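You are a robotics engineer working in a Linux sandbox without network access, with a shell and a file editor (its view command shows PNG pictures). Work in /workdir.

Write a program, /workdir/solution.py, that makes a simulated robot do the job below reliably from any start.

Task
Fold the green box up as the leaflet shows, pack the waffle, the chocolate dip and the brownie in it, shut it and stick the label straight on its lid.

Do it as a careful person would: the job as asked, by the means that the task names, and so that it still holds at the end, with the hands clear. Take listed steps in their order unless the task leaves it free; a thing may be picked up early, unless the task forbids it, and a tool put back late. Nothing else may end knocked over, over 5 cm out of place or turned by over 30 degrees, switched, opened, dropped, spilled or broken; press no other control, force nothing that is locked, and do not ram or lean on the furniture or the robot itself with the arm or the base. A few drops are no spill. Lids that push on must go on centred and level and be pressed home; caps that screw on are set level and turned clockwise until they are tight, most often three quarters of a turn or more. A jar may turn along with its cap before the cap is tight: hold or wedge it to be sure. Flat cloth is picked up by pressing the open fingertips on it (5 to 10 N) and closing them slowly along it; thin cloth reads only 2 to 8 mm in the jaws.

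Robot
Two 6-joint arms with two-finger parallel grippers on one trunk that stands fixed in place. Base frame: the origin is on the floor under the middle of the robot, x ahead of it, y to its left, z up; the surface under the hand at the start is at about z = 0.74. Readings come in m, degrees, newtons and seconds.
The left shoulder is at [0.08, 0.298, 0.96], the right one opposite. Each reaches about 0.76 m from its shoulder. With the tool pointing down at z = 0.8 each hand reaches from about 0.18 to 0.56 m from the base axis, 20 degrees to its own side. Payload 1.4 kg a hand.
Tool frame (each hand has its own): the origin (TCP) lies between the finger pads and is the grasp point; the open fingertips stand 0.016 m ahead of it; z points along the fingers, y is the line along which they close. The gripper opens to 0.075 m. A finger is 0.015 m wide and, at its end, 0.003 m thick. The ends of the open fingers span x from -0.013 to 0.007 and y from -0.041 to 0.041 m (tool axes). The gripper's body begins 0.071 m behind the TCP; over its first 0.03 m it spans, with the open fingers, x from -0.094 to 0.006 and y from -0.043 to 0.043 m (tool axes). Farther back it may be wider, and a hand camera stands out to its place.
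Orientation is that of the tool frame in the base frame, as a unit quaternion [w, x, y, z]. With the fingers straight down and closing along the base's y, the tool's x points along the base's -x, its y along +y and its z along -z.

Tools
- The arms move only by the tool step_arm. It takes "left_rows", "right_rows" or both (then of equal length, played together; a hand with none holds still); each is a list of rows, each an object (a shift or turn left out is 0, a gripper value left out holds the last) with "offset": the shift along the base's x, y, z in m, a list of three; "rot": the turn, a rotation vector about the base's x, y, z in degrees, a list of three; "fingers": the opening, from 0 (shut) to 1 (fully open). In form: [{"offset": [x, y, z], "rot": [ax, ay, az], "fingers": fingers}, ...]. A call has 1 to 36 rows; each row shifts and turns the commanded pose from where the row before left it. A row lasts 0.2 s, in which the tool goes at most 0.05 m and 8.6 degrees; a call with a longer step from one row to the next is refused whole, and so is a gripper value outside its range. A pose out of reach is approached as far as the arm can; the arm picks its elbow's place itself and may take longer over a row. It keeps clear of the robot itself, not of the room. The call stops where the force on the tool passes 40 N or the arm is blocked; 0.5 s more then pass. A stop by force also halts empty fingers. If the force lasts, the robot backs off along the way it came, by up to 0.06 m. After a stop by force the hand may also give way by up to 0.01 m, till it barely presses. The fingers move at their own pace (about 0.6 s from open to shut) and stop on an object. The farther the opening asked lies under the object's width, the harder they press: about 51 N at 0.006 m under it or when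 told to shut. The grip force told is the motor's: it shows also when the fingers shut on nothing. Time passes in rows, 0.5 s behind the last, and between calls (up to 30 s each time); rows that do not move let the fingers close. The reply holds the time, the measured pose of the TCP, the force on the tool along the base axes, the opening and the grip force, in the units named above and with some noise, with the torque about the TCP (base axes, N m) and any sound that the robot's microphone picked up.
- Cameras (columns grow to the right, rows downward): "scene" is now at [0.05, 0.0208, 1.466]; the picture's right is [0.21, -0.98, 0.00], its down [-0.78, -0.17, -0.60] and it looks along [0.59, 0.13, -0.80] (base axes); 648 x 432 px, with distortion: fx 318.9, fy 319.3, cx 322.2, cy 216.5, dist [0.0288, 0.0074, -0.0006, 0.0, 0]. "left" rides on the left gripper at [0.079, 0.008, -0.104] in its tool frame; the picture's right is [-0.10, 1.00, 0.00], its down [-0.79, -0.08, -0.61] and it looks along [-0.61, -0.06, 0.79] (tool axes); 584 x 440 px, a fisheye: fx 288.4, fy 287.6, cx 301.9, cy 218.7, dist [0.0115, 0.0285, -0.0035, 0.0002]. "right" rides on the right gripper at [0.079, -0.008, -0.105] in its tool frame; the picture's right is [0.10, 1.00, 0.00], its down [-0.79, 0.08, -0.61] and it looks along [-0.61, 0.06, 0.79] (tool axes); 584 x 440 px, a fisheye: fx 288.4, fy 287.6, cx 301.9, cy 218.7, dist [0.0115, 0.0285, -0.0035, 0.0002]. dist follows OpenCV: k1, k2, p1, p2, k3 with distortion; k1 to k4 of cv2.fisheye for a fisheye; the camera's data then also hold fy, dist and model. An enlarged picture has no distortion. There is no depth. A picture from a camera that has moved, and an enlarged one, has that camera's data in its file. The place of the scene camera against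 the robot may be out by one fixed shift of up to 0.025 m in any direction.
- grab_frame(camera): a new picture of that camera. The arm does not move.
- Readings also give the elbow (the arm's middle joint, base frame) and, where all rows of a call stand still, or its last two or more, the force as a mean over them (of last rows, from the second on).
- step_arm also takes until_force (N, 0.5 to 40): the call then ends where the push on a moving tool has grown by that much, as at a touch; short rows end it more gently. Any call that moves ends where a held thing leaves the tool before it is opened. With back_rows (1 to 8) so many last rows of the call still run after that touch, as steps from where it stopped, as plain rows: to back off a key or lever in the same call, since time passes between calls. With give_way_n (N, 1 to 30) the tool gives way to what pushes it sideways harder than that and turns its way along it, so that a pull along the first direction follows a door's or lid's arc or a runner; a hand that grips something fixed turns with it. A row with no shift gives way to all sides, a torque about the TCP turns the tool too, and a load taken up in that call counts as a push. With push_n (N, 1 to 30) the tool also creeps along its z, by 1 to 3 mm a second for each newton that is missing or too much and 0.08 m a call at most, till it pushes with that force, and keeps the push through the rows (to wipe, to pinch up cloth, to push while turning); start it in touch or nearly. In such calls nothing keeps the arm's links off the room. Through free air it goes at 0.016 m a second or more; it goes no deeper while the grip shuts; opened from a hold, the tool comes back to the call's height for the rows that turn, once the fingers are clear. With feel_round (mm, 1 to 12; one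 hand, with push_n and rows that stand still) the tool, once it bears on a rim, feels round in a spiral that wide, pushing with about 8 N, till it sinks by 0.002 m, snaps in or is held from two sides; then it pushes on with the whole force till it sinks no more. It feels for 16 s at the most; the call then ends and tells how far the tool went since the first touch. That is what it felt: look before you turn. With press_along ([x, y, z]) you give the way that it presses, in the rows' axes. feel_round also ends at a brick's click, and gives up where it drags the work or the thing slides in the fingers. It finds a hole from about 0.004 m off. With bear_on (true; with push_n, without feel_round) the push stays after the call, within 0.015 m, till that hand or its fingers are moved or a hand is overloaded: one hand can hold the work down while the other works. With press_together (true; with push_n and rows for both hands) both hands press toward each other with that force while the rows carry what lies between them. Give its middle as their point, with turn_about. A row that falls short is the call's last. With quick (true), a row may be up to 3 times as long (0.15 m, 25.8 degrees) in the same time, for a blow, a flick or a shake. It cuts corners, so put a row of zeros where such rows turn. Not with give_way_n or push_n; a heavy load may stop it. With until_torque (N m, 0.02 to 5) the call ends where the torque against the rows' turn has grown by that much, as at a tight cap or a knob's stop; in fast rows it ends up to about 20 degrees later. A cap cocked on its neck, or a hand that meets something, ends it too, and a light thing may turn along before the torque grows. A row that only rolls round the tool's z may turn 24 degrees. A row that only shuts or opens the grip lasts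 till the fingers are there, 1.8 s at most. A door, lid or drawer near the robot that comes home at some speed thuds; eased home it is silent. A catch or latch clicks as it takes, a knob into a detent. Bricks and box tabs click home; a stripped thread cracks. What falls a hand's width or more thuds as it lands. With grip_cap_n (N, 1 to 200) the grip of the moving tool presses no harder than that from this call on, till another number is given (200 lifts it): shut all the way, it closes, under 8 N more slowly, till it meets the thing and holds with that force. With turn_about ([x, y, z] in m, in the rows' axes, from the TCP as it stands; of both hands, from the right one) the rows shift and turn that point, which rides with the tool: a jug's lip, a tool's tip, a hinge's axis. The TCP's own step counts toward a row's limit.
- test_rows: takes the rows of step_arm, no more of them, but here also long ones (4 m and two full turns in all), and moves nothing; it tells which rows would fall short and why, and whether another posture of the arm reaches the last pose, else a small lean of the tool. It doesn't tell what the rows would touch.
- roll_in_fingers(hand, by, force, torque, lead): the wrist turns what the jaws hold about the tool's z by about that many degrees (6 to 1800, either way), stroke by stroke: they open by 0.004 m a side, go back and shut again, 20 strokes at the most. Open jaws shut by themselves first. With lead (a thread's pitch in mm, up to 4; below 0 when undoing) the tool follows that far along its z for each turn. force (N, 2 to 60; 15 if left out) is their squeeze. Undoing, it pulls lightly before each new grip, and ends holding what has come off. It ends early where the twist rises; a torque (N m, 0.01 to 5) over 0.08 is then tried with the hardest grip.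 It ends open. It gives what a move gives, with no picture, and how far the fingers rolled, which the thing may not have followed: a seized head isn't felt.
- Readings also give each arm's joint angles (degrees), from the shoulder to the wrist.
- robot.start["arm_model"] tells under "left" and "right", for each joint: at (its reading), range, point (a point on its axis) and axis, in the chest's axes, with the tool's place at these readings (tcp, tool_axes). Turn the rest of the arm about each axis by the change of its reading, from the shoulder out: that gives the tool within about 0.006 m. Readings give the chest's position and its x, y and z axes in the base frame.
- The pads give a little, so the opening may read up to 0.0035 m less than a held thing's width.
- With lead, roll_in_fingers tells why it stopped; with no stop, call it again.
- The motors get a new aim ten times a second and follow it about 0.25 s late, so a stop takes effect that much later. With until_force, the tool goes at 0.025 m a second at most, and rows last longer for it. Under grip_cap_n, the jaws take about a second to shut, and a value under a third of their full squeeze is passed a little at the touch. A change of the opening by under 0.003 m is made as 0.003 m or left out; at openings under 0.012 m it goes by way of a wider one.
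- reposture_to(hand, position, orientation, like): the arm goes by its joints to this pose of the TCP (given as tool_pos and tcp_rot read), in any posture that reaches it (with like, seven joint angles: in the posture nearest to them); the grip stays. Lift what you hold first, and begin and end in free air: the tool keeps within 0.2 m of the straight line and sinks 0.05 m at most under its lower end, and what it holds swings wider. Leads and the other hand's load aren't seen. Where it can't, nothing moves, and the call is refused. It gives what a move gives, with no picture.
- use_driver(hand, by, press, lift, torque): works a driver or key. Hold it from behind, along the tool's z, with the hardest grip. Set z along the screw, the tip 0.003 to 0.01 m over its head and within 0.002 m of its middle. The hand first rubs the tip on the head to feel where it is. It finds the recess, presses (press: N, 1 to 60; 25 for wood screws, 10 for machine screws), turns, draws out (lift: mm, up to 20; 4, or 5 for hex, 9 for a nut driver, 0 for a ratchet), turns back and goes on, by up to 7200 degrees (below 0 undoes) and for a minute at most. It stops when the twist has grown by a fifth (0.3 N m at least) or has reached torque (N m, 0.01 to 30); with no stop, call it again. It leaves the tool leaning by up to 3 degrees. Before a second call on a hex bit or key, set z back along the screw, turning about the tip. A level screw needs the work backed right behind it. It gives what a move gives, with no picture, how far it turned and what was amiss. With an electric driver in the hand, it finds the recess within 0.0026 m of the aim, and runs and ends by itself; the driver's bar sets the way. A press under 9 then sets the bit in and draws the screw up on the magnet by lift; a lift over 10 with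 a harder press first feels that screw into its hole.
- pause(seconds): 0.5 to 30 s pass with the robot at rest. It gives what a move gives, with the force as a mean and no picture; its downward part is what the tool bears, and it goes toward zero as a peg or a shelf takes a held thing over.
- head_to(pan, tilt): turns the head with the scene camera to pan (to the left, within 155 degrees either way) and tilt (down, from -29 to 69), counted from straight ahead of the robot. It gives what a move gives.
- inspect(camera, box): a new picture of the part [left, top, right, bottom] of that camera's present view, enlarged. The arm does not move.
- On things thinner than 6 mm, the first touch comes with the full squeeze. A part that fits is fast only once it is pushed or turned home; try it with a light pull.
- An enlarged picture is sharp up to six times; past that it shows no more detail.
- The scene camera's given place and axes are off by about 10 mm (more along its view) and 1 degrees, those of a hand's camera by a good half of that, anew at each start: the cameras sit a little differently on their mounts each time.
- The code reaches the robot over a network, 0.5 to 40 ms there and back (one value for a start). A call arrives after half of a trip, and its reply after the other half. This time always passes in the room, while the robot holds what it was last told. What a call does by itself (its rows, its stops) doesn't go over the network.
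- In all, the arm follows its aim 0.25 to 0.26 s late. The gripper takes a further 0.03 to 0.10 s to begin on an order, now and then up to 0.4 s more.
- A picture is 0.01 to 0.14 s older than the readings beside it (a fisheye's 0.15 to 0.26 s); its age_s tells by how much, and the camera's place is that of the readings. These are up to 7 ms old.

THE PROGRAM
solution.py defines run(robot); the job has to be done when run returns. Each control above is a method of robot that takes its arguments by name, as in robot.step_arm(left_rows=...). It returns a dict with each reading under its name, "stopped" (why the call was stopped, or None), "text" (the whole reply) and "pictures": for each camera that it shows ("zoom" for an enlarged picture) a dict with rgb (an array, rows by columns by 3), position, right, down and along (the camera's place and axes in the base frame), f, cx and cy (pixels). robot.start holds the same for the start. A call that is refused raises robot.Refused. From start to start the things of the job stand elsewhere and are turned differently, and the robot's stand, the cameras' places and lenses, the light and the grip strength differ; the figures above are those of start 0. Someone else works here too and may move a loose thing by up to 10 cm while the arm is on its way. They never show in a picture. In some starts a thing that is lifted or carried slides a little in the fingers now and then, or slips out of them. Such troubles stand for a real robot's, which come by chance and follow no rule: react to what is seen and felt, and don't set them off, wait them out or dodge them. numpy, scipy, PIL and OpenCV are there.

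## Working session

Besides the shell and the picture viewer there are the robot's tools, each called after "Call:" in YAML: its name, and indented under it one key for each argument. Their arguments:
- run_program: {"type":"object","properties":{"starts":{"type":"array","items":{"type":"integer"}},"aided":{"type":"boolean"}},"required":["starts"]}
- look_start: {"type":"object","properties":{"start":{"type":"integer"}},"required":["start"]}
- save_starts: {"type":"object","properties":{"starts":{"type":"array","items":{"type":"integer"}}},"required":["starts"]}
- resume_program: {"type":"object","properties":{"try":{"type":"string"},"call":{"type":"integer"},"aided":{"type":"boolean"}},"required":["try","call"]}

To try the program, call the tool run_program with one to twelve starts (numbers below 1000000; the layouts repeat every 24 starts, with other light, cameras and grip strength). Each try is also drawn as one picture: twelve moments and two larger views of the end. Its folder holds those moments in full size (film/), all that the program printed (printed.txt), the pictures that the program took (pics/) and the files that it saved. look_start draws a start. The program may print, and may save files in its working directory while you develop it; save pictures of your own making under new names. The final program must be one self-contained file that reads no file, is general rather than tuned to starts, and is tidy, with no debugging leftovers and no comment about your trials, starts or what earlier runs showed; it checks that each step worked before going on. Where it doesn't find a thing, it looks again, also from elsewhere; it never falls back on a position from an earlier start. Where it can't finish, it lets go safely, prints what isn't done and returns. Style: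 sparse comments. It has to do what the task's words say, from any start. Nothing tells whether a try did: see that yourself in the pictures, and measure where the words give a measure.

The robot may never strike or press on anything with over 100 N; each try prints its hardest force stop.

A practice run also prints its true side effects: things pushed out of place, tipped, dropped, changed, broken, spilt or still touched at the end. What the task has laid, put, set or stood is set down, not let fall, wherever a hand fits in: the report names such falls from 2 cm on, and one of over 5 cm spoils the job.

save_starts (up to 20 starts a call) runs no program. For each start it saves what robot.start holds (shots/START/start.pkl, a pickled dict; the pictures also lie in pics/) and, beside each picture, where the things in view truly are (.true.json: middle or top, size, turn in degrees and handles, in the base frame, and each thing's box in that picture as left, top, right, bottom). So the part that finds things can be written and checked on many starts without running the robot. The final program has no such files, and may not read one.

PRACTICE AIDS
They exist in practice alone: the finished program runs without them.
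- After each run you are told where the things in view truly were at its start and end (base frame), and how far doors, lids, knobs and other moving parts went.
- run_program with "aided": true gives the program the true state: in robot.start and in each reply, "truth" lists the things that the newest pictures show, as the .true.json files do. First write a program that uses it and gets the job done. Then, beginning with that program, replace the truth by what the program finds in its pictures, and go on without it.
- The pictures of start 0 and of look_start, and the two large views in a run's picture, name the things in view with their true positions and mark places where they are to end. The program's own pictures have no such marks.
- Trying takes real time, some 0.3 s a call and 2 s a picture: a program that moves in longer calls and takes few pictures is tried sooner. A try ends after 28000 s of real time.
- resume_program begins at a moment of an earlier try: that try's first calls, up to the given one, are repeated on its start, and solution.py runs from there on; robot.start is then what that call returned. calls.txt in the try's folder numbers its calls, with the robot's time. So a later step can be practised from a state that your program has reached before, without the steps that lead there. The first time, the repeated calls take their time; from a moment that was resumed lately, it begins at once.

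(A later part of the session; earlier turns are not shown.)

```bash
cd /workdir && cat exp/aid.py exp/dev.py && cat src/80_main.py
```

```text
EDGE=[.22,.21,.29,.2,.29,.29,.2,.29,.27,.3,.21,.27,.32,.36,.25,.26,.25,.28,.27,.3,.27,.37,.26,.29]
LAY=[(.43,.09),(.41,.06),(.40,-.06),(.32,0),(.47,-.07),(.42,.04),(.46,.21),(.42,.12),(.39,-.04),(.40,-.03),(.47,.07),(.45,-.02),(.42,-.10),(.55,.03),(.50,-.05),(.46,-.04),(.48,.03),(.48,-.02),(.40,.07),(.46,-.08),(.41,.04),(.44,-.03),(.46,-.01),(.54,-.01)]
STEPS='calibrate survey choose_place arrange fold_left fold_right lock_sides turn_for_packing pack_food fold_wings shut_lid stick_label'.split()
TALL=[[-200,-160,0],[200,-160,0],[-190,130,260],[190,130,260]]
def things_line():
    return ' '.join('%s%s,%.0f,t%s'%(k[0],np.round(np.array(t['centre'])*1000).astype(int).tolist(),t['yaw'],t['tilt']) for k,t in Dev.truth.items() if k in ('waffle','brownie','chocolate dip','label'))
def record(j,view,tag):
    Dev.k=getattr(Dev,'k',0)+1
    d=dict(tag=tag,rgb=cv2.imencode('.png',view.rgb)[1],view={k:getattr(view,k) for k in ('T','f','c','model','dist','size')},B=j.B,angles=dict(j.angles),truth=Dev.truth,known=dict(Dev.known),call=Dev.n,toff=j.toff,arms=[(a.T,a.width,a.chain.frames(a.q)[1]) for a in j.arms],before=getattr(j,'before',None))
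    pickle.dump(d,open('v%03d_%03d.pkl'%(Dev.n,Dev.k),'wb'))
class Aided(Job):
    def trace(j,tag='',arm=None):
        note(tag,things_line() if tag.split(' ')[0] in 'gripped set touch pulled over laid off pinned'.split() or tag=='pushed' else truth_line(),arm_line(j,[arm]) if arm else '')
    def trace_route(j,arm,n,spare,rooms):
        if n or spare<0: note('route',arm.hand,'via',n,'spare %.0f'%(spare*1000),'least %.0f'%(rooms.min()*1000))
    def mark(j,name): ckpt(j,name)
    def sync(j):
        for n in CREASES: j.angles.setdefault(n,0.0)
        j.before=(j.B,dict(j.angles))
        if not hasattr(j,'toff'):
            j.toff=j.B@inv(true_B()); note('toff',j.toff[:3,3]*1000)
            j.table_front=EDGE[int(np.argmin(np.linalg.norm(np.array(LAY)-Dev.truth['green box']['centre'][:2],axis=1)))]; j.table_left=0.58
        if 'green box' in Dev.truth: j.B=j.toff@true_B()
        for k,n in NAMES.items():
            if k in Dev.known: j.angles[n]=Dev.known[k]['now']
        for s_,side,c in ((-1,'left','L'),(1,'right','R')):
            if side+' outer wall' not in Dev.truth:
                for k,r in ((' wall top',0.068),(' inner wall',0.0748)):
                    if side+k in Dev.truth:
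                        x,y,z=apply(inv(j.B)@j.toff,Dev.truth[side+k]['pivot']); j.angles['outer'+c]=np.degrees(np.arctan2(z+0.0008,s_*x-0.1033)); break
    def look(j,*creases):
        P=np.concatenate([apply(T,PANELS[n][3]) for n,T in panel_poses(j.B,j.angles).items()]+[apply(j.B,mm(*TALL)*[1,1,0.6])])
        v=j.zoom(P,8); j.sync(); record(j,v,'look '+' '.join(creases)); note('look',*creases,np.round(j.B[:2,3]*1000),'%.0f'%yaw_of(j.B),' '.join('%s=%.0f%s'%(SHORT[k],j.angles[n],'' if k in Dev.truth else '?') for k,n in NAMES.items() if abs(j.angles[n])>0.6)); Dev.last=v
    look_flat=look
    def things(j):
        for k in FOOD:
            if k in Dev.truth:
                t=Dev.truth[k]; F=j.toff@pose([*t['centre'][:2],TABLE],rz(t['yaw'])); F[2,3]=TABLE
                if k in j.food and abs(wrap(yaw_of(F)-yaw_of(j.food[k])))>90: F=F@pose(R=rz(180))
                j.food[k]=F
                if distance(j.B,mm(200,120),F[None,:3,3])[0]<0 and j.angles['outerL']>80: j.food.pop(k)
        if 'label' in Dev.truth: t=Dev.truth['label']; j.label=j.toff@pose(t['centre'],rz(t['yaw']))
        if not hasattr(j,'feeder') and 'label' in Dev.truth: j.feeder=j.label@inv(LABEL_ON_FEEDER)
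        if 'label feeder' in Dev.truth: t=Dev.truth['label feeder']; j.feeder=j.toff@pose([*t['centre'][:2],TABLE],rz(t['yaw']))
    def survey(j):
        if not hasattr(j,'food'): j.food={}
        v=j.scene(); j.sync(); j.things(); record(j,v,'survey'); note('survey',things_line())
    def look_closely(j,name):
        v=j.hand_view(j.left); j.things(); record(j,v,'close '+name); return True
    def look_at_label(j,arm):
        v=j.hand_view(arm); j.things(); record(j,v,'close label'); return True
    def holds_label(j,arm):
        v=j.hand_view(arm); record(j,v,'held label'); note('held',things_line()); return 'label' in Dev.truth and Dev.truth['label']['centre'][2]>0.825
def experiment(j):
    j.attempt=0
    try:
        for name in STEPS[STEPS.index(globals().get('FROM','calibrate')):STEPS.index(globals().get('TO','stick_label'))+1]:
            note('==',name); getattr(j,name)(); ckpt(j,name)
    except Trouble as e: note('TROUBLE',e,traceback.format_exc().splitlines()[-7::2][:3])
    j.survey(); snap(j,'end',TALL,arms=[])
import pickle, base64, os, traceback, time, zlib
np.set_printoptions(linewidth=200, suppress=True, precision=1)
LOG = open('log.txt', 'w')
def note(*a):
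    print('[%d]' % Dev.n, *[np.round(x, 2) if isinstance(x, (float, np.floating, np.ndarray)) else x for x in a], file=LOG, flush=True)
def moved(r):
    new={t['name'].replace('green box ', ''): t for t in r.get('truth',[])}
    return ' '.join('%s=%.0f'%(SHORT[k],t['now']) for k,t in new.items() if k in SHORT and k in Dev.truth and abs(t['now']-Dev.truth[k]['now'])>0.7)
class Dev:
    n = 0
    moves = []
    job = None
    truth = {}
    known = {}
    def __init__(self, robot): self.r = robot; self.start = robot.start; self.Refused = robot.Refused
    def __getattr__(self, name):
        def call(**k):
            Dev.n += 1
            r = getattr(self.r, name)(**k)
            if r.get('stopped'): note('STOPPED', r['stopped'])
            extra = [l for l in r['text'].splitlines() if not l.startswith(('t:', 'left_', 'right_', 'chest', 'head pan', 'left joints', 'right joints', 'stops so far', 'stopped in'))]
            if name == 'step_arm' and extra: note('TEXT', extra)
            if name == 'step_arm' and Dev.job is not None:
                for a in Dev.job.arms:
                    if a.hand + '_rows' in k: Dev.moves.append((a.hand, a.told.copy(), read_pose(r, a.hand), read_joints(r, a.hand), r[a.hand + '_wrist_force'], r[a.hand + '_ft_torque'], a.aim.copy(), a.way.copy(), Dev.n, a.goal.copy(), a.strain.copy(), r[a.hand + '_grip_width'], moved(r)))
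            if 'truth' in r: Dev.truth = {t['name'].replace('green box ', ''): t for t in r['truth']}; Dev.known.update({k: dict(t, call=Dev.n) for k, t in Dev.truth.items()})
            return r
        return call
def ckpt(job, name):
    r = job.robot; job.robot = None; job.reply = None
    w = job.wide; keep = {k: w.__dict__.pop(k) for k in ('rgb', 'smooth', 'light', 'green', 'greenness') if k in w.__dict__}
    d = dict(job.__dict__); d['arms'] = [dict(a.__dict__, chain=a.chain.__dict__) for a in job.arms]; d.pop('left'); d.pop('right'); d['wide'] = dict(w.__dict__)
    pickle.dump((Dev.n, d), open('ck_%s.pkl' % name, 'wb')); job.robot = r; w.__dict__.update(keep)
    note('CKPT', name, 'call', Dev.n)
def restore(cls, robot, blob):
    Dev.n, d = pickle.loads(blob)
    job = cls.__new__(cls); job.__dict__.update(d); job.robot = robot; job.clicks = 0
    def mk(c, dd):
        o = c.__new__(c); o.__dict__.update(dd); return o
    job.arms = [mk(Arm, dict(dict(load=np.zeros(3), strain=np.zeros(6), contact=TIP, cargo=np.zeros((0, 3))), **dict(a, chain=mk(Chain, a['chain'])))) for a in d['arms']]; job.left, job.right = job.arms; job.wide = mk(View, d['wide'])
    return job
SHORT = {'front wall': 'F', 'back wall': 'B', 'lid': 'lid', 'tuck flap': 'tuck'}
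for s_ in ('left', 'right'):
    for a_, b_ in (('front ear', 'fe'), ('back ear', 'be'), ('outer wall', 'o'), ('wall top', 't'), ('inner wall', 'i'), ('lid wing', 'w')): SHORT[s_ + ' ' + a_] = b_ + s_[0].upper()
SHOW = []
def truth_line():
    t = Dev.truth
    if 'green box' not in t: return ''
    b = t['green box']
    return 'box %s %.0f tilt %s | ' % (b['centre'], b['yaw'], b['tilt']) + ' '.join('%s=%.0f' % (SHORT[k], t[k]['now']) for k in SHORT if k in t and abs(t[k]['now'])>0.5 and (SHORT[k] in SHOW or not SHOW))
def arm_line(job, arms=None):
    return ' '.join('%s tip %s err %s F %s w%.0f' % (a.hand[0], np.round(apply(inv(job.B) @ a.T, TIP) * 1000, 1), np.round(job.B[:3, :3].T @ (apply(a.T, TIP) - apply(a.goal, TIP)) * 1000, 1), np.round(job.B[:3, :3].T @ a.force), a.width * 1000) for a in (job.arms if arms is None else arms))
SNAPS = []
def snap(job, name, pts=None, cam=None, arms=None):
    if cam: v = job.hand_view(cam)
    else: v = job.zoom(apply(job.B, (np.array([[-200, -130, 0], [200, -130, 0], [-200, 150, 150], [200, 150, 150]]) if pts is None else np.array(pts)) / 1000))
    im = cv2.resize(v.rgb[:, :, ::-1], (648, 436)); im = (255 * (im / 255.) ** 0.7).astype(np.uint8)
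    cv2.putText(im, name, (5, 20), 0, 0.7, (0, 255, 255), 2); SNAPS.append(im)
    note(name, truth_line(), arm_line(job, arms))
    return v
def sheet():
    for k in range(0, len(SNAPS), 9):
        ims = SNAPS[k:k + 9]; ims = ims + [np.zeros_like(ims[0])] * (-len(ims) % 3)
        g = np.vstack([np.hstack(ims[i:i + 3]) for i in range(0, len(ims), 3)])
        cv2.imwrite('sheet%d.jpg' % (k // 9), cv2.resize(g, None, fx=0.8, fy=0.8, interpolation=cv2.INTER_AREA))
def run(robot):
    robot = Dev(robot); cls = globals().get('Aided', Job)
    try:
        job = restore(cls, robot, zlib.decompress(base64.b64decode(CK))) if 'CK' in globals() else cls(robot)
        Dev.job = job
        experiment(job)
    except Exception:
        note(traceback.format_exc())
    try: ckpt(job, 'end')
    except Exception: pass
    sheet(); pickle.dump(Dev.moves, open('moves.pkl', 'wb'))
def closeup(job, arm, name, point, half=22):
    v = View(job.robot.start['pictures'][arm.hand]) if False else None
    if not hasattr(job, 'fish'):
        w = job.hand_view(arm); job.fish = dict(f=w.f, c=w.c, model=w.model, dist=w.dist)
    w = View.__new__(View); w.__dict__.update(job.fish)
    p = w.project(np.array([point]), arm.mount)[0]
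    r = job.robot.inspect(camera=arm.hand, box=[int(p[0] - half * 1.5), int(p[1] - half), int(p[0] + half * 1.5), int(p[1] + half)])
    im = cv2.resize(np.asarray(r['pictures']['zoom']['rgb'])[:, :, ::-1], (648, 436)); im = (255 * (im / 255.) ** 0.6).astype(np.uint8)
    cv2.putText(im, name, (5, 20), 0, 0.7, (0, 255, 255), 2); SNAPS.append(im)
NAMES = {'front wall': 'front', 'back wall': 'back', 'lid': 'lid', 'tuck flap': 'tuck'}
for s_, c_ in (('left', 'L'), ('right', 'R')):
    for a_, b_ in (('front ear', 'fear'), ('back ear', 'bear'), ('outer wall', 'outer'), ('wall top', 'top'), ('inner wall', 'inner'), ('lid wing', 'wing')): NAMES[s_ + ' ' + a_] = b_ + c_
def true_B():
    t = Dev.truth; b = t['green box']
    P, Q = [(0, 0)], [b['centre'][:2]]
    for k, p in (('front wall', (0, -61.6)), ('back wall', (0, 61.6)), ('left outer wall', (-103.3, 0)), ('right outer wall', (103.3, 0))):
        if k in t: P.append(p); Q.append(t[k]['pivot'][:2])
    P, Q = np.array(P) / 1000, np.array(Q)
    f = least_squares(lambda x: np.r_[((P @ rz(x[2])[:2, :2].T + x[:2] - Q) * 1000).ravel(), wrap(x[2] - b['yaw'])], [*b['centre'][:2], b['yaw']]).x
    return pose([f[0], f[1], TABLE + CARD], rz(f[2]))
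def tlook(j, tag='', arms=None, pic=None):
    """dev: pose and angles from the truth"""
    if pic is None: j.scene()
    else: snap(j, tag, pic, arms=arms or [])
    if not hasattr(j, 'toff'): j.toff = j.B @ inv(true_B()); note('toff', j.toff[:3, 3] * 1000)
    if 'green box' in Dev.truth: j.B = j.toff @ true_B()
    for k, n in NAMES.items():
        if k in Dev.truth: j.angles[n] = Dev.truth[k]['now']
    if pic is None: note(tag, truth_line(), arm_line(j, arms) if arms else '')
# ---------------------------------------------------------------- the whole job

class Job(Labeller):
    def until(self, step, arm, crease, low, high=360, tries=6, hold=None):
        """Repeats a step, with the other hand holding the box, till this crease is seen between these angles."""
        for self.attempt in range(tries):
            if low < self.angles[crease] < high:
                return
            (hold or self.hold)(self.other(arm))
            self.trying(step, arm)
            self.park([arm])
            self.look(crease)
        if not low < self.angles[crease] < high:
            raise Trouble("the box's %s panel stays at %.0f degrees" % (crease, self.angles[crease]))

    def fold_left(self):
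        L, R = self.arms
        self.until(self.crease_back_ear, L, "bearL", 83)
        self.until(self.lift_front_ear, L, "fearL", 9)
        self.until(self.lift_front_wall, L, "front", 15, tries=2)
        self.until(self.flatten_front_ear, L, "fearL", -90, 12)
        self.mark("wall20")
        self.until(self.overbend_front_wall, L, "front", 83)
        self.until(self.crease_front_ear, L, "fearL", 84)
        self.until(self.lift_side, L, "outerL", 22)
        self.let_go(R)
        self.park([R])

    def fold_right(self):
        R = self.right
        self.until(self.crease_back_ear, R, "bearR", 83)
        self.until(self.crease_front_ear, R, "fearR", 84)
        self.until(self.lift_side, R, "outerR", 22)
        with suppress(Trouble):
            self.until(self.right_front_wall, R, "front", 84.5, 90.5, tries=4)

    def lock_side(self, arm):
        """Rolls a side in till both of its tabs are heard to click."""
        for _ in range(4):
            if self.trying(self.roll_side, arm):
                if self.clicks >= 2:
                    return
                self.release(arm, 0.04)
            self.park([arm])
            self.look("outer" + "LR"[arm.side > 0])
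        raise Trouble("the %s side is not locked" % arm.hand)

    def lock_sides(self):
        L, R = self.arms
        self.let_go(L)
        self.park([L])
        for _ in range(4):
            self.hold(R, (-8, 3, 0), (-0.7, 0.6, -1))
            gripping = self.trying(self.raise_back_wall, L)
            self.release(R, 0, 0.12)
            self.park([R])
            self.look("back")
            if gripping and self.trying(self.trim_back_wall, L) and self.angles["back"] > 83:
                break
            self.release(L, back=0.07)
            self.park([L])
            self.look("back", "bearL")
        else:
            raise Trouble("the back wall is not up")
        self.mark("free")
        self.lock_side(R)
        self.release(L, 0.017, 0.07)
        self.park([L])
        self.look("outerL")
        self.mark("right")
        self.lock_side(L)
        self.release(L)
        self.release(R)
        self.park()
        self.look()

    def turn_for_packing(self):
        self.hold_side(self.left)
        self.turn_box(self.left, self.packing_place)
        self.release(self.left)
        self.park()
        self.look()

    def pack_food(self):
        for name in FOOD:
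            for _ in range(7):
                self.survey()
                if name not in self.food:
                    break
                if gap(self.B, self.packing_place) @ np.array([1, 0.002]) > 0.04:
                    self.turn_for_packing()
                if self.packing(name, self.food[name]):
                    self.trying(self.pack, name)
                else:
                    self.trying(self.move_aside, name, apply(self.B, patch(mm(260, 200), 0.03)))
                self.park([self.left])
            else:
                raise Trouble("the %s is not in the box" % name)

    def fold_wing(self, arm):
        if self.angles["wing" + "LR"[arm.side > 0]] < 40:
            self.swing_wing(arm)
            self.park([arm])
            self.look("wing" + "LR"[arm.side > 0])
        self.squeeze_wing(arm)

    def fold_wings(self):
        L, R = self.arms
        self.hold_side(L)
        self.turn_box(L, self.last_place)
        self.bear({L: [0, 0, -16]})
        self.look()
        self.until(self.fold_wing, R, "wingR", 84, hold=self.hold_side)
        self.release(L)
        self.park([L])
        self.look()
        self.until(self.fold_wing, L, "wingL", 84, hold=self.hold_side)

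    def shut_lid(self):
        L, R = self.arms
        for _ in range(3):
            self.hold_side(R)
            if self.trying(self.swing_tuck, L):
                self.release(R)
                if self.trying(self.clasp_lid, R):
                    break
                self.park([R])
                self.release(L, back=0.04)
            self.park([L])
            self.look("lid", "tuck")
        else:
            raise Trouble("the tuck flap is not folded in")
        self.park([L])
        self.mark("clasped")
        self.trying(self.lower_lid, R)
        self.park([R])
        self.look("lid", "tuck")
        for _ in range(3 * (self.angles["lid"] > 55)):
            self.trying(self.press_lid, R)
            self.park([R])
            self.look("lid")
            if self.angles["lid"] > 87:
                return
        raise Trouble("the lid is not shut")

    def stick_label(self):
        self.park()
        self.survey()
        for attempt in range(6):
            plans = self.label_plans(self.B)
            if not plans:
                raise Trouble("the label is out of reach")
            arm, take, lay, pins = plans[attempt // 2 % len(plans)]
            note("label plan", arm.hand, take, lay, len(plans))
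            if self.trying(self.peel_label, arm, take) and self.holds_label(arm):
                self.trying(self.lay_label, arm, lay, pins)
            self.park()
            self.survey()
            if self.label_on_lid():
                self.trying(self.rub_label, self.right)
                self.park()
                return
        raise Trouble("the label is not on the lid")

    def label_on_lid(self):
        u, v, z = apply(inv(self.B), self.label[:3, 3])
        return abs(u) < 0.09 and abs(v) < 0.05 and z < LID_TOP + 0.02

    def work(self):
        for step in (self.calibrate, self.survey, self.choose_place, self.arrange, self.fold_left, self.fold_right,
                     self.lock_sides, self.turn_for_packing, self.pack_food, self.fold_wings, self.shut_lid, self.stick_label):
            step()
            self.mark(step.__name__)
```

```bash
cd /workdir && cat src/30_calib.py src/50_job.py src/55_slide.py
```

```text
# ---------------------------------------------------------------- finding the blank, calibrating

def find_blank(view):
    """Rough pose of the flat blank, and how well its outline matches."""
    cell = 0.005
    xs, ys = np.arange(-0.2, 1.15, cell), np.arange(-0.85, 0.85, cell)
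    grid = np.stack([*np.meshgrid(xs, ys), np.full((len(ys), len(xs)), TABLE)], -1)
    pixels = view.project(grid)
    green = ((view.sample(view.greenness, pixels) > 0.17) & view.within(pixels)).astype(np.float32)
    half, best = 66, (-1, None)
    for yaw in range(0, 360, 4):
        shape = np.zeros((2 * half + 1,) * 2, np.uint8)
        for _, _, _, outline in PANELS.values():
            cv2.fillPoly(shape, [np.round((outline @ rz(yaw).T)[:, :2] / cell + half).astype(np.int32)], 1)
        rim = cv2.dilate(shape, np.ones((9, 9), np.uint8)) - shape
        score = cv2.matchTemplate(green, shape.astype(np.float32) - rim, cv2.TM_CCORR) / shape.sum()
        row, col = np.unravel_index(score.argmax(), score.shape)
        if score[row, col] > best[0]:
            best = score[row, col], pose([xs[col + half], ys[row + half], TABLE + CARD], rz(yaw))
    return best[1], best[0]


def outline_points(view, T, B, reach):
    """Where the blank's outline shows in the picture, near where it is expected."""
    P = apply(B, EDGE_POINT[EDGE_OPEN])
    p = view.project(P, T)
    along = view.project(P + 1e-3 * EDGE_ALONG[EDGE_OPEN] @ B[:3, :3].T, T) - p
    outward = view.project(P + 1e-3 * EDGE_OUT[EDGE_OPEN] @ B[:3, :3].T, T) - p
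    n = np.c_[-along[:, 1], along[:, 0]] / (np.linalg.norm(along, axis=1, keepdims=True) + 1e-9)
    n *= np.sign(np.sum(n * outward, 1))[:, None]
    s = np.arange(-reach - 3, reach + 3.01, 0.5)
    scan = p[:, None] + n[:, None] * s[None, :, None]
    green, hue, light = (view.sample(layer, scan) for layer in (view.green, view.greenness, view.light))
    fall = green[:, 4:-8] - green[:, 8:-4]
    onto_table = (hue[:, :-12] > 0.15) & (hue[:, 12:] < 0.12) & (light[:, 12:] > 0.75 * light[:, :-12])
    i = np.argmax(fall * onto_table, 1)
    k = np.arange(len(P))
    good = (fall[k, i] > 5) & onto_table[k, i] & view.within(p, 6) & (i > 0) & (i < fall.shape[1] - 1)
    i = np.clip(i, 1, fall.shape[1] - 2)
    a, b, c = fall[k, i - 1], fall[k, i], fall[k, i + 1]
    offset = s[6:-6][i] + 0.5 * np.clip(0.5 * (a - c) / np.minimum(a - 2 * b + c, -1e-6), -1, 1)
    return EDGE_POINT[EDGE_OPEN][good], (p + n * offset[:, None])[good], n[good]


def camera_from_blank(view, B, reaches=(30, 20, 10, 5, 3, 2)):
    """The camera's pose in the blank's frame, or None."""
    T = view.T
    for reach in reaches:
        P, seen, n = outline_points(view, T, B, reach)
        if len(P) < 60:
            return None
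        P = apply(B, P)
        fit = least_squares(lambda x: np.r_[np.sum((view.project(P, nudge(T, x)) - seen) * n, 1), x * reach * 4],
                            np.zeros(6), loss="cauchy", f_scale=max(0.5, reach / 5), x_scale=[1, 1, 1, 4, 4, 4])
        T = nudge(T, fit.x)
    return inv(B) @ T if len(P) > 120 and np.median(np.abs(fit.fun)) < 0.35 else None


TIP_SEEN = np.array([[0.0042, -0.0393, 0.016], [0.0042, 0.0393, 0.016]])


def fingertips(views, mount):
    """The two open fingertips' pixels in a hand camera."""
    light = np.median([v.light for v in views], 0)
    tips = []
    for guess in views[0].project(TIP_SEEN, mount):
        x, y = np.round(guess).astype(int)
        patch = cv2.resize(light[y - 28:y + 29, x - 28:x + 29], None, fx=4, fy=4, interpolation=cv2.INTER_CUBIC)
        dark = (patch < (np.percentile(patch, 3) + np.percentile(patch, 60)) / 2).astype(np.uint8)
        count, labels, stats, _ = cv2.connectedComponentsWithStats(dark)
        if count < 2:
            return None
        rows, cols = np.nonzero(labels == 1 + stats[1:, cv2.CC_STAT_AREA].argmax())
        if rows.min() < 4:
            return None
        tips.append((np.array([cols[rows < rows.min() + 6].mean(), rows.min() - 0.5]) + 0.5) / 4 - 0.5 + [x - 28, y - 28])
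    return np.array(tips)


def calibrate(arms, sights, tips, scene_in_blank, scene_given, B):
    """Fit both arms' joint offsets, bases and camera mounts, and the blank's place, to the sights of the blank."""
    flex = {arm: [arm.flex(q, way) for q, way, _, _ in sights[arm]] for arm in arms}

    def unpack(x):
        blank = pose(B[:3, 3] + [x[0], x[1], 0], expm([0, 0, x[2]]) @ B[:3, :3])
        parts = []
        for arm, y in zip(arms, x[3:].reshape(2, 18)):
            shoulder = pose(arm.chain.points[1])
            parts.append((y[:6], nudge(shoulder, y[6:12]) @ inv(shoulder), nudge(arm.mount, y[12:]), y))
        return blank, parts

    def difference(A, C):
        return np.r_[(A[:3, 3] - C[:3, 3]) * 1000, logm(A[:3, :3] @ C[:3, :3].T) * 180]

    def residuals(x):
        blank, parts = unpack(x)
        r = [difference(blank @ scene_in_blank, scene_given) * [0.05, 0.05, 0.05, 0.2, 0.2, 0.2]]
        for arm, (offsets, base, mount, y) in zip(arms, parts):
            for (q, _, seen, _), bend in zip(sights[arm], flex[arm]):
                r.append(difference(base @ arm.chain.fk(q + offsets + bend) @ mount, blank @ seen))
            if tips[arm] is not None:
                r.append((sights[arm][0][3].project(TIP_SEEN, mount) - tips[arm]).ravel())
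            r.append(y * np.repeat([30, 30, 120, 60, 70, 70], 3))
        return np.concatenate(r)

    fit = least_squares(residuals, np.zeros(39), loss="soft_l1", x_scale=0.01)
    blank, parts = unpack(fit.x)
    for arm, (offsets, base, mount, _) in zip(arms, parts):
        arm.offsets, arm.base, arm.mount = offsets, base, mount
        arm.goal = arm.true_pose(arm.aim)
    return blank, fit


def slid(B, x):
    return pose(B[:3, 3] + [x[0], x[1], 0], expm([0, 0, x[2]]) @ B[:3, :3])


def fit_flat(view, B, reaches=(20, 10, 5, 3)):
    """The flat blank's place on the table, refined from its outline; None if it isn't there."""
    for reach in reaches:
        P, seen, n = outline_points(view, view.T, B, reach)
        if len(P) < 60:
            return None
        fit = least_squares(lambda x: np.sum((view.project(apply(slid(B, x), P)) - seen) * n, 1),
                            np.zeros(3), loss="cauchy", f_scale=max(0.5, reach / 5), x_scale=[1, 1, 5])
        B = slid(B, fit.x)
    return B if np.median(np.abs(fit.fun)) < 1.0 else None
# ---------------------------------------------------------------- the job

def tool(tip, along, camera):
    """Tool pose with the fingertips at tip, the fingers along `along` and the camera's side toward `camera`."""
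    z = unit(along)
    x = unit(np.asarray(camera, float) - z * np.dot(camera, z))
    R = np.array([x, np.cross(z, x), z]).T
    return pose(np.asarray(tip, float) - R @ TIP, R)


def mm(*values):
    return np.array(values, float) / 1000


class Cell(Rig):
    """The robot with its cameras."""

    def __init__(self, robot):
        super().__init__(robot)
        self.scene_fix = np.eye(4)
        self.B = None
        self.angles = {}

    def force(self, *newtons):
        return self.B[:3, :3] @ np.array(newtons, float)

    def rest_pose(self, arm):
        return pose([0.24, -0.47 * arm.side, 0.99], rz(-25 * arm.side) @ DOWN)

    def obstacles(self):
        return cKDTree(box_points(self.B, self.angles))

    def transit(self, arm, first, last):
        """Poses from here to `first`, and on to `last` by a way that keeps the arm off the box and the other arm."""
        if self.B is None:
            return [arm.true_pose(q) for q in arm.route([first, last])]
        obstacles = self.obstacles()
        A, C = first[:3, 3], last[:3, 3]
        near, out = min(A[0], C[0], self.B[0, 3]), -arm.side * max(-arm.side * A[1], -arm.side * C[1])
        ways = [[]] + [[pose([max(near - back, 0.28), out - arm.side * wide, max(A[2], C[2]) + up], blend(first, last, s)[:3, :3])]
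                       for back, wide, up in ((0.03, 0, 0), (0.07, 0.04, 0.02), (0.11, 0.09, 0.04)) for s in (1, 0)]
        ways += [[shifted(first, [-back, 0, up]), shifted(last, [-back, 0, up])] for back, up in ((0.04, 0.03), (0, 0.07), (-0.05, 0))]
        ways += [[shifted(last, [ahead, -arm.side * 0.12, 0])] for ahead in (0, 0.05)]
        inner = min(A, C, key=lambda p: np.linalg.norm(p - self.B[:3, 3]))

        def beside(wide, back, up, s):
            return pose(np.maximum(inner + self.force(arm.side * wide, -back, up), [0.28, -1, 0]), blend(first, last, s)[:3, :3])

        ways += [[beside(wide, back, up, s)] for back, up in ((0.07, 0), (0.12, 0.02)) for wide in (0.1, 0.17, 0.03) for s in (0.5, inner is C)]
        for x in np.random.default_rng(0).uniform((0.2, 0, 0, 0, 0.04, 0.02, 0), (0.36, 0.12, 0.06, 1, 0.18, 0.12, 0.04), (30, 7)):
            ways.append([beside(*x[:4]), beside(*x[4:], inner is C)][::1 if inner is C else -1])
        best = -np.inf, None
        for via in ways:
            path = arm.route([first, *via, last])
            start = np.argmin([gap(arm.true_pose(q), first) @ np.array([1, 0.001]) for q in path])
            rooms = np.array([np.r_[arm.room(q, obstacles), self.apart({arm: q}) + 0.01] for q in path[start:]])
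            spare = (rooms - np.minimum(0.018, np.minimum(rooms[0], rooms[-1]) - 0.004)).min()
            best = max(best, (spare, path), key=lambda b: b[0])
            if spare >= 0:
                break
        self.trace_route(arm, [w is via for w in ways].index(True), best[0], rooms)
        return [arm.true_pose(q) for q in best[1]]

    def park(self, arms=None, fingers=None):
        try:
            self.play({arm: self.transit(arm, lifted(arm.goal, 0.16), self.rest_pose(arm)) for arm in arms or self.arms}, fingers)
        except Trouble:
            for arm in arms or self.arms:
                self.unwind(arm)

    def unwind(self, arm):
        """Lifts a hand that can't follow its path, and has the robot take it to rest by its joints."""
        T = self.rest_pose(arm)
        with suppress(Trouble):
            self.send({arm: [(shifted(arm.told, [0.02, 0, 0.1]), None)]})
        with suppress(self.robot.Refused):
            x, y, z, w = Rotation.from_matrix(T[:3, :3]).as_quat()
            self.take(self.robot.reposture_to(hand=arm.hand, position=T[:3, 3].tolist(), orientation=[w, x, y, z],
                                              like=np.insert(np.degrees(arm.posture(T)), 2, 0).tolist()))
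        arm.restart(self.reply)

    def approach(self, arm, T, fingers, clear=0.11, tolerance=0.0015):
        """Up, across at a height of `clear` over the table, and down to T, slowly at the end."""
        path = self.transit(arm, lifted(arm.goal, clear), lifted(raised(T, 0.025), clear))
        path += line(path[-1], raised(T, 0.025), 0.04, 7) + line(raised(T, 0.025), T, 0.006)
        self.play({arm: path}, fingers, {arm: np.zeros(3)})
        if tolerance:
            self.settle([arm], tolerance)

    def release(self, arm, opening=0.022, back=0.09):
        """Takes the load off, opens the jaws a little more and draws the hand back along the fingers."""
        arm.contact = TIP
        self.play({arm: [arm.T] * 3}, loads={arm: np.zeros(3)})
        if opening:
            self.grip(arm, min(1.0, (arm.width + opening) / OPEN), grip_cap_n=200)
        self.go({arm: arm.goal @ pose([0, 0, -back])})

    def trying(self, step, *args):
        """Does a step; where it is stopped or out of reach, the hands that made it draw back."""
        busy = [arm for arm in args if isinstance(arm, Arm)] or self.arms
        try:
            step(*args)
            return True
        except Trouble as trouble:
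            note("trying", trouble)
            for arm in busy:
                for back in (0.06, 0.03):
                    with suppress(Trouble):
                        self.release(arm, 0.012, back)
                        break
            return False

    def scene(self):
        view = View(self.robot.grab_frame(camera="scene")["pictures"]["scene"])
        view.T = self.scene_fix @ view.T
        return view

    def zoom(self, points, margin=12):
        """An enlarged scene picture of these points."""
        pixels = self.wide.project(points)
        low = np.maximum(pixels.min(0) - margin, 0)
        high = np.minimum(pixels.max(0) + margin, self.wide.size - 1)
        view = View(self.robot.inspect(camera="scene", box=[int(v) for v in (*low, *high)])["pictures"]["zoom"])
        view.T = self.scene_fix @ view.T
        return view

    def hand_view(self, arm):
        view = View(self.robot.grab_frame(camera=arm.hand)["pictures"][arm.hand])
        view.T = arm.T @ arm.mount
        return view

    def sight_poses(self, arm, B):
        """Varied poses from which the hand's camera sees the blank."""
        rng = np.random.default_rng(3)
        middle = apply(B, mm(0, 50, 0))
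        poses = []
        for roll in (-75, -50, -25, 0, 0, 25, 50, 75, 95):
            for _ in range(300):
                R = (rx(arm.side * rng.uniform(-5, 50)) @ ry(rng.uniform(-40, 15))
                     @ rz(arm.side * (roll + rng.uniform(-12, 12))) @ DOWN)
                T = pose([rng.uniform(0.28, 0.48), -arm.side * rng.uniform(-0.06, 0.2), rng.uniform(0.865, 0.90)], R)
                eye = T @ arm.mount
                look = eye[:3, 2]
                spot = eye[:3, 3] + look * (TABLE - eye[2, 3]) / min(look[2], -0.01)
                if (look[2] < -0.55 and eye[2, 3] > 0.9 and np.linalg.norm(spot - middle) < 0.15
                        and arm.reaches(line(poses[-1] if poses else self.rest_pose(arm), T, 0.1, 25)) is not None):
                    poses.append(T)
                    break
        return poses

    def calibrate(self):
        self.robot.head_to(pan=0, tilt=57)
        self.park(fingers=1.0)
        self.scene_fix = np.eye(4)
        self.wide = self.scene()
        given = self.wide.T
        B, match = find_blank(self.wide)
        scene_in_blank = camera_from_blank(self.wide, B)
        if scene_in_blank is None:
            raise Trouble("the flat box was not found")
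        sights, tips = {}, {}
        for arm in self.arms:
            sights[arm] = []
            for T in self.sight_poses(arm, B):
                self.play({arm: line(arm.goal, T, 0.045, 7.5) + [T]})
                view = self.hand_view(arm)
                seen = camera_from_blank(view, B)
                if seen is not None:
                    sights[arm].append((arm.q.copy(), arm.way.copy(), seen, view))
            self.park([arm])
            tips[arm] = fingertips([s[3] for s in sights[arm]], arm.mount)
        self.B, fit = calibrate(self.arms, sights, tips, scene_in_blank, given, B)
        self.scene_fix = self.B @ scene_in_blank @ inv(given)
        self.wide.T = self.scene_fix @ given
        note("calibrated", [len(s) for s in sights.values()], [t is not None for t in tips.values()], np.median(np.abs(fit.fun)))
# ---------------------------------------------------------------- sliding the blank

HUB = mm(0, 45, 0)
# Near the panels' corners the table holds the blank least against a fingertip that presses on it.
SPOTS = mm(*[(s * u, v, 0) for s in (-1, 1) for u, v in (
    (88, -117), (90, -61), (90, 61), (82, 130), (76, 249), (175, 46), (175, -46), (128, 92), (128, -92), (120, 195))])


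def yaw_of(T):
    return np.degrees(np.arctan2(T[1, 0], T[0, 0]))


class Slider(Cell):
    def to_feeder(self, P):
        return np.minimum(distance(self.feeder, FEEDER, P), distance(self.feeder @ LABEL_ON_FEEDER, LABEL, P))

    def pressing(self, arm, point):
        return arm.eased(tool(point, (0.1, 0.3 * arm.side, -1), (-1, 0, 0)), np.array([0, -1.0, 0]))

    def drag_paths(self, route):
        """The hands' paths for two spots of the blank, well apart, that they can follow along this route."""
        tracks = np.array([apply(B, SPOTS) for B in [self.B] + through(self.B, route, 0.01, 3)])
        P = box_points(np.eye(4), self.angles)
        crowded = (np.linalg.norm((P[P[:, 2] > 0.008, None] - SPOTS)[..., :2], axis=-1) < 0.06).any(0)
        costs = []
        for arm in self.arms:
            reach = np.linalg.norm(tracks[..., :2] - arm.chain.points[0, :2], axis=-1)
            costs.append((np.maximum(reach - 0.43, 0) + 5 * np.maximum(max(0.31, self.table_front + 0.025) - tracks[..., 0], 0)
                          + 5 * np.maximum(0.1 - self.to_feeder(tracks), 0)).max(0) + self.tried + crowded)
        apart = tracks[:, :, None] - tracks[:, None]
        cost = (costs[0][:, None] + costs[1] + 3 * np.maximum(0.15 - apart[..., 1].min(0), 0)
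                - 0.3 * np.minimum(np.linalg.norm(apart[0], axis=-1), 0.3))
        chosen = list(np.unravel_index(cost.argmin(), cost.shape))
        self.tried[chosen] += 0.008
        return {arm: [self.pressing(arm, point) for point in tracks[:, k]] for arm, k in zip(self.arms, chosen)}

    def drag(self, paths):
        """Presses two fingertips on the card and takes them along these paths."""
        first = {arm: path[0] for arm, path in paths.items()}
        self.play({arm: self.transit(arm, lifted(arm.goal, 0.1), raised(T, 0.1)) + [raised(T, 0.06), raised(T, 0.025)]
                   for arm, T in first.items()}, 0.0, grip_cap_n=200)
        self.go(first, step=0.006)
        down = np.array([0, 0, -12.0])
        self.bear({arm: down for arm in self.arms}, 3)
        start = {arm: -arm.lag * [1, 1, 0] for arm in self.arms}
        lead = dict(start)
        count = len(paths[self.left])
        for k in [*range(1, count, 6), *[count - 1] * 3]:
            self.play({arm: [shifted(T, lead[arm]) for T in path[k:k + 6]] + [shifted(path[k:k + 6][-1], lead[arm])] for arm, path in paths.items()},
                      loads={arm: down + 3.5 * unit(apply(path[k], TIP) - apply(path[k - 1], TIP)) for arm, path in paths.items()})
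            late = {arm: (arm.lag - lead[arm] + start[arm]) * [1, 1, 0] for arm in self.arms}
            self.trace("dragged %s" % np.round([1000 * np.linalg.norm(v) for v in late.values()]))
            lead = {arm: np.clip(lead[arm] + 0.8 * late[arm], -0.03, 0.03) for arm in self.arms}
            if k + 6 >= count and max(np.linalg.norm(v) for v in late.values()) < 0.003:
                break
        self.play({arm: [arm.T] * 3 + [raised(arm.T, dz) for dz in (0.01, 0.03)] for arm in self.arms},
                  loads={arm: np.zeros(3) for arm in self.arms})
```

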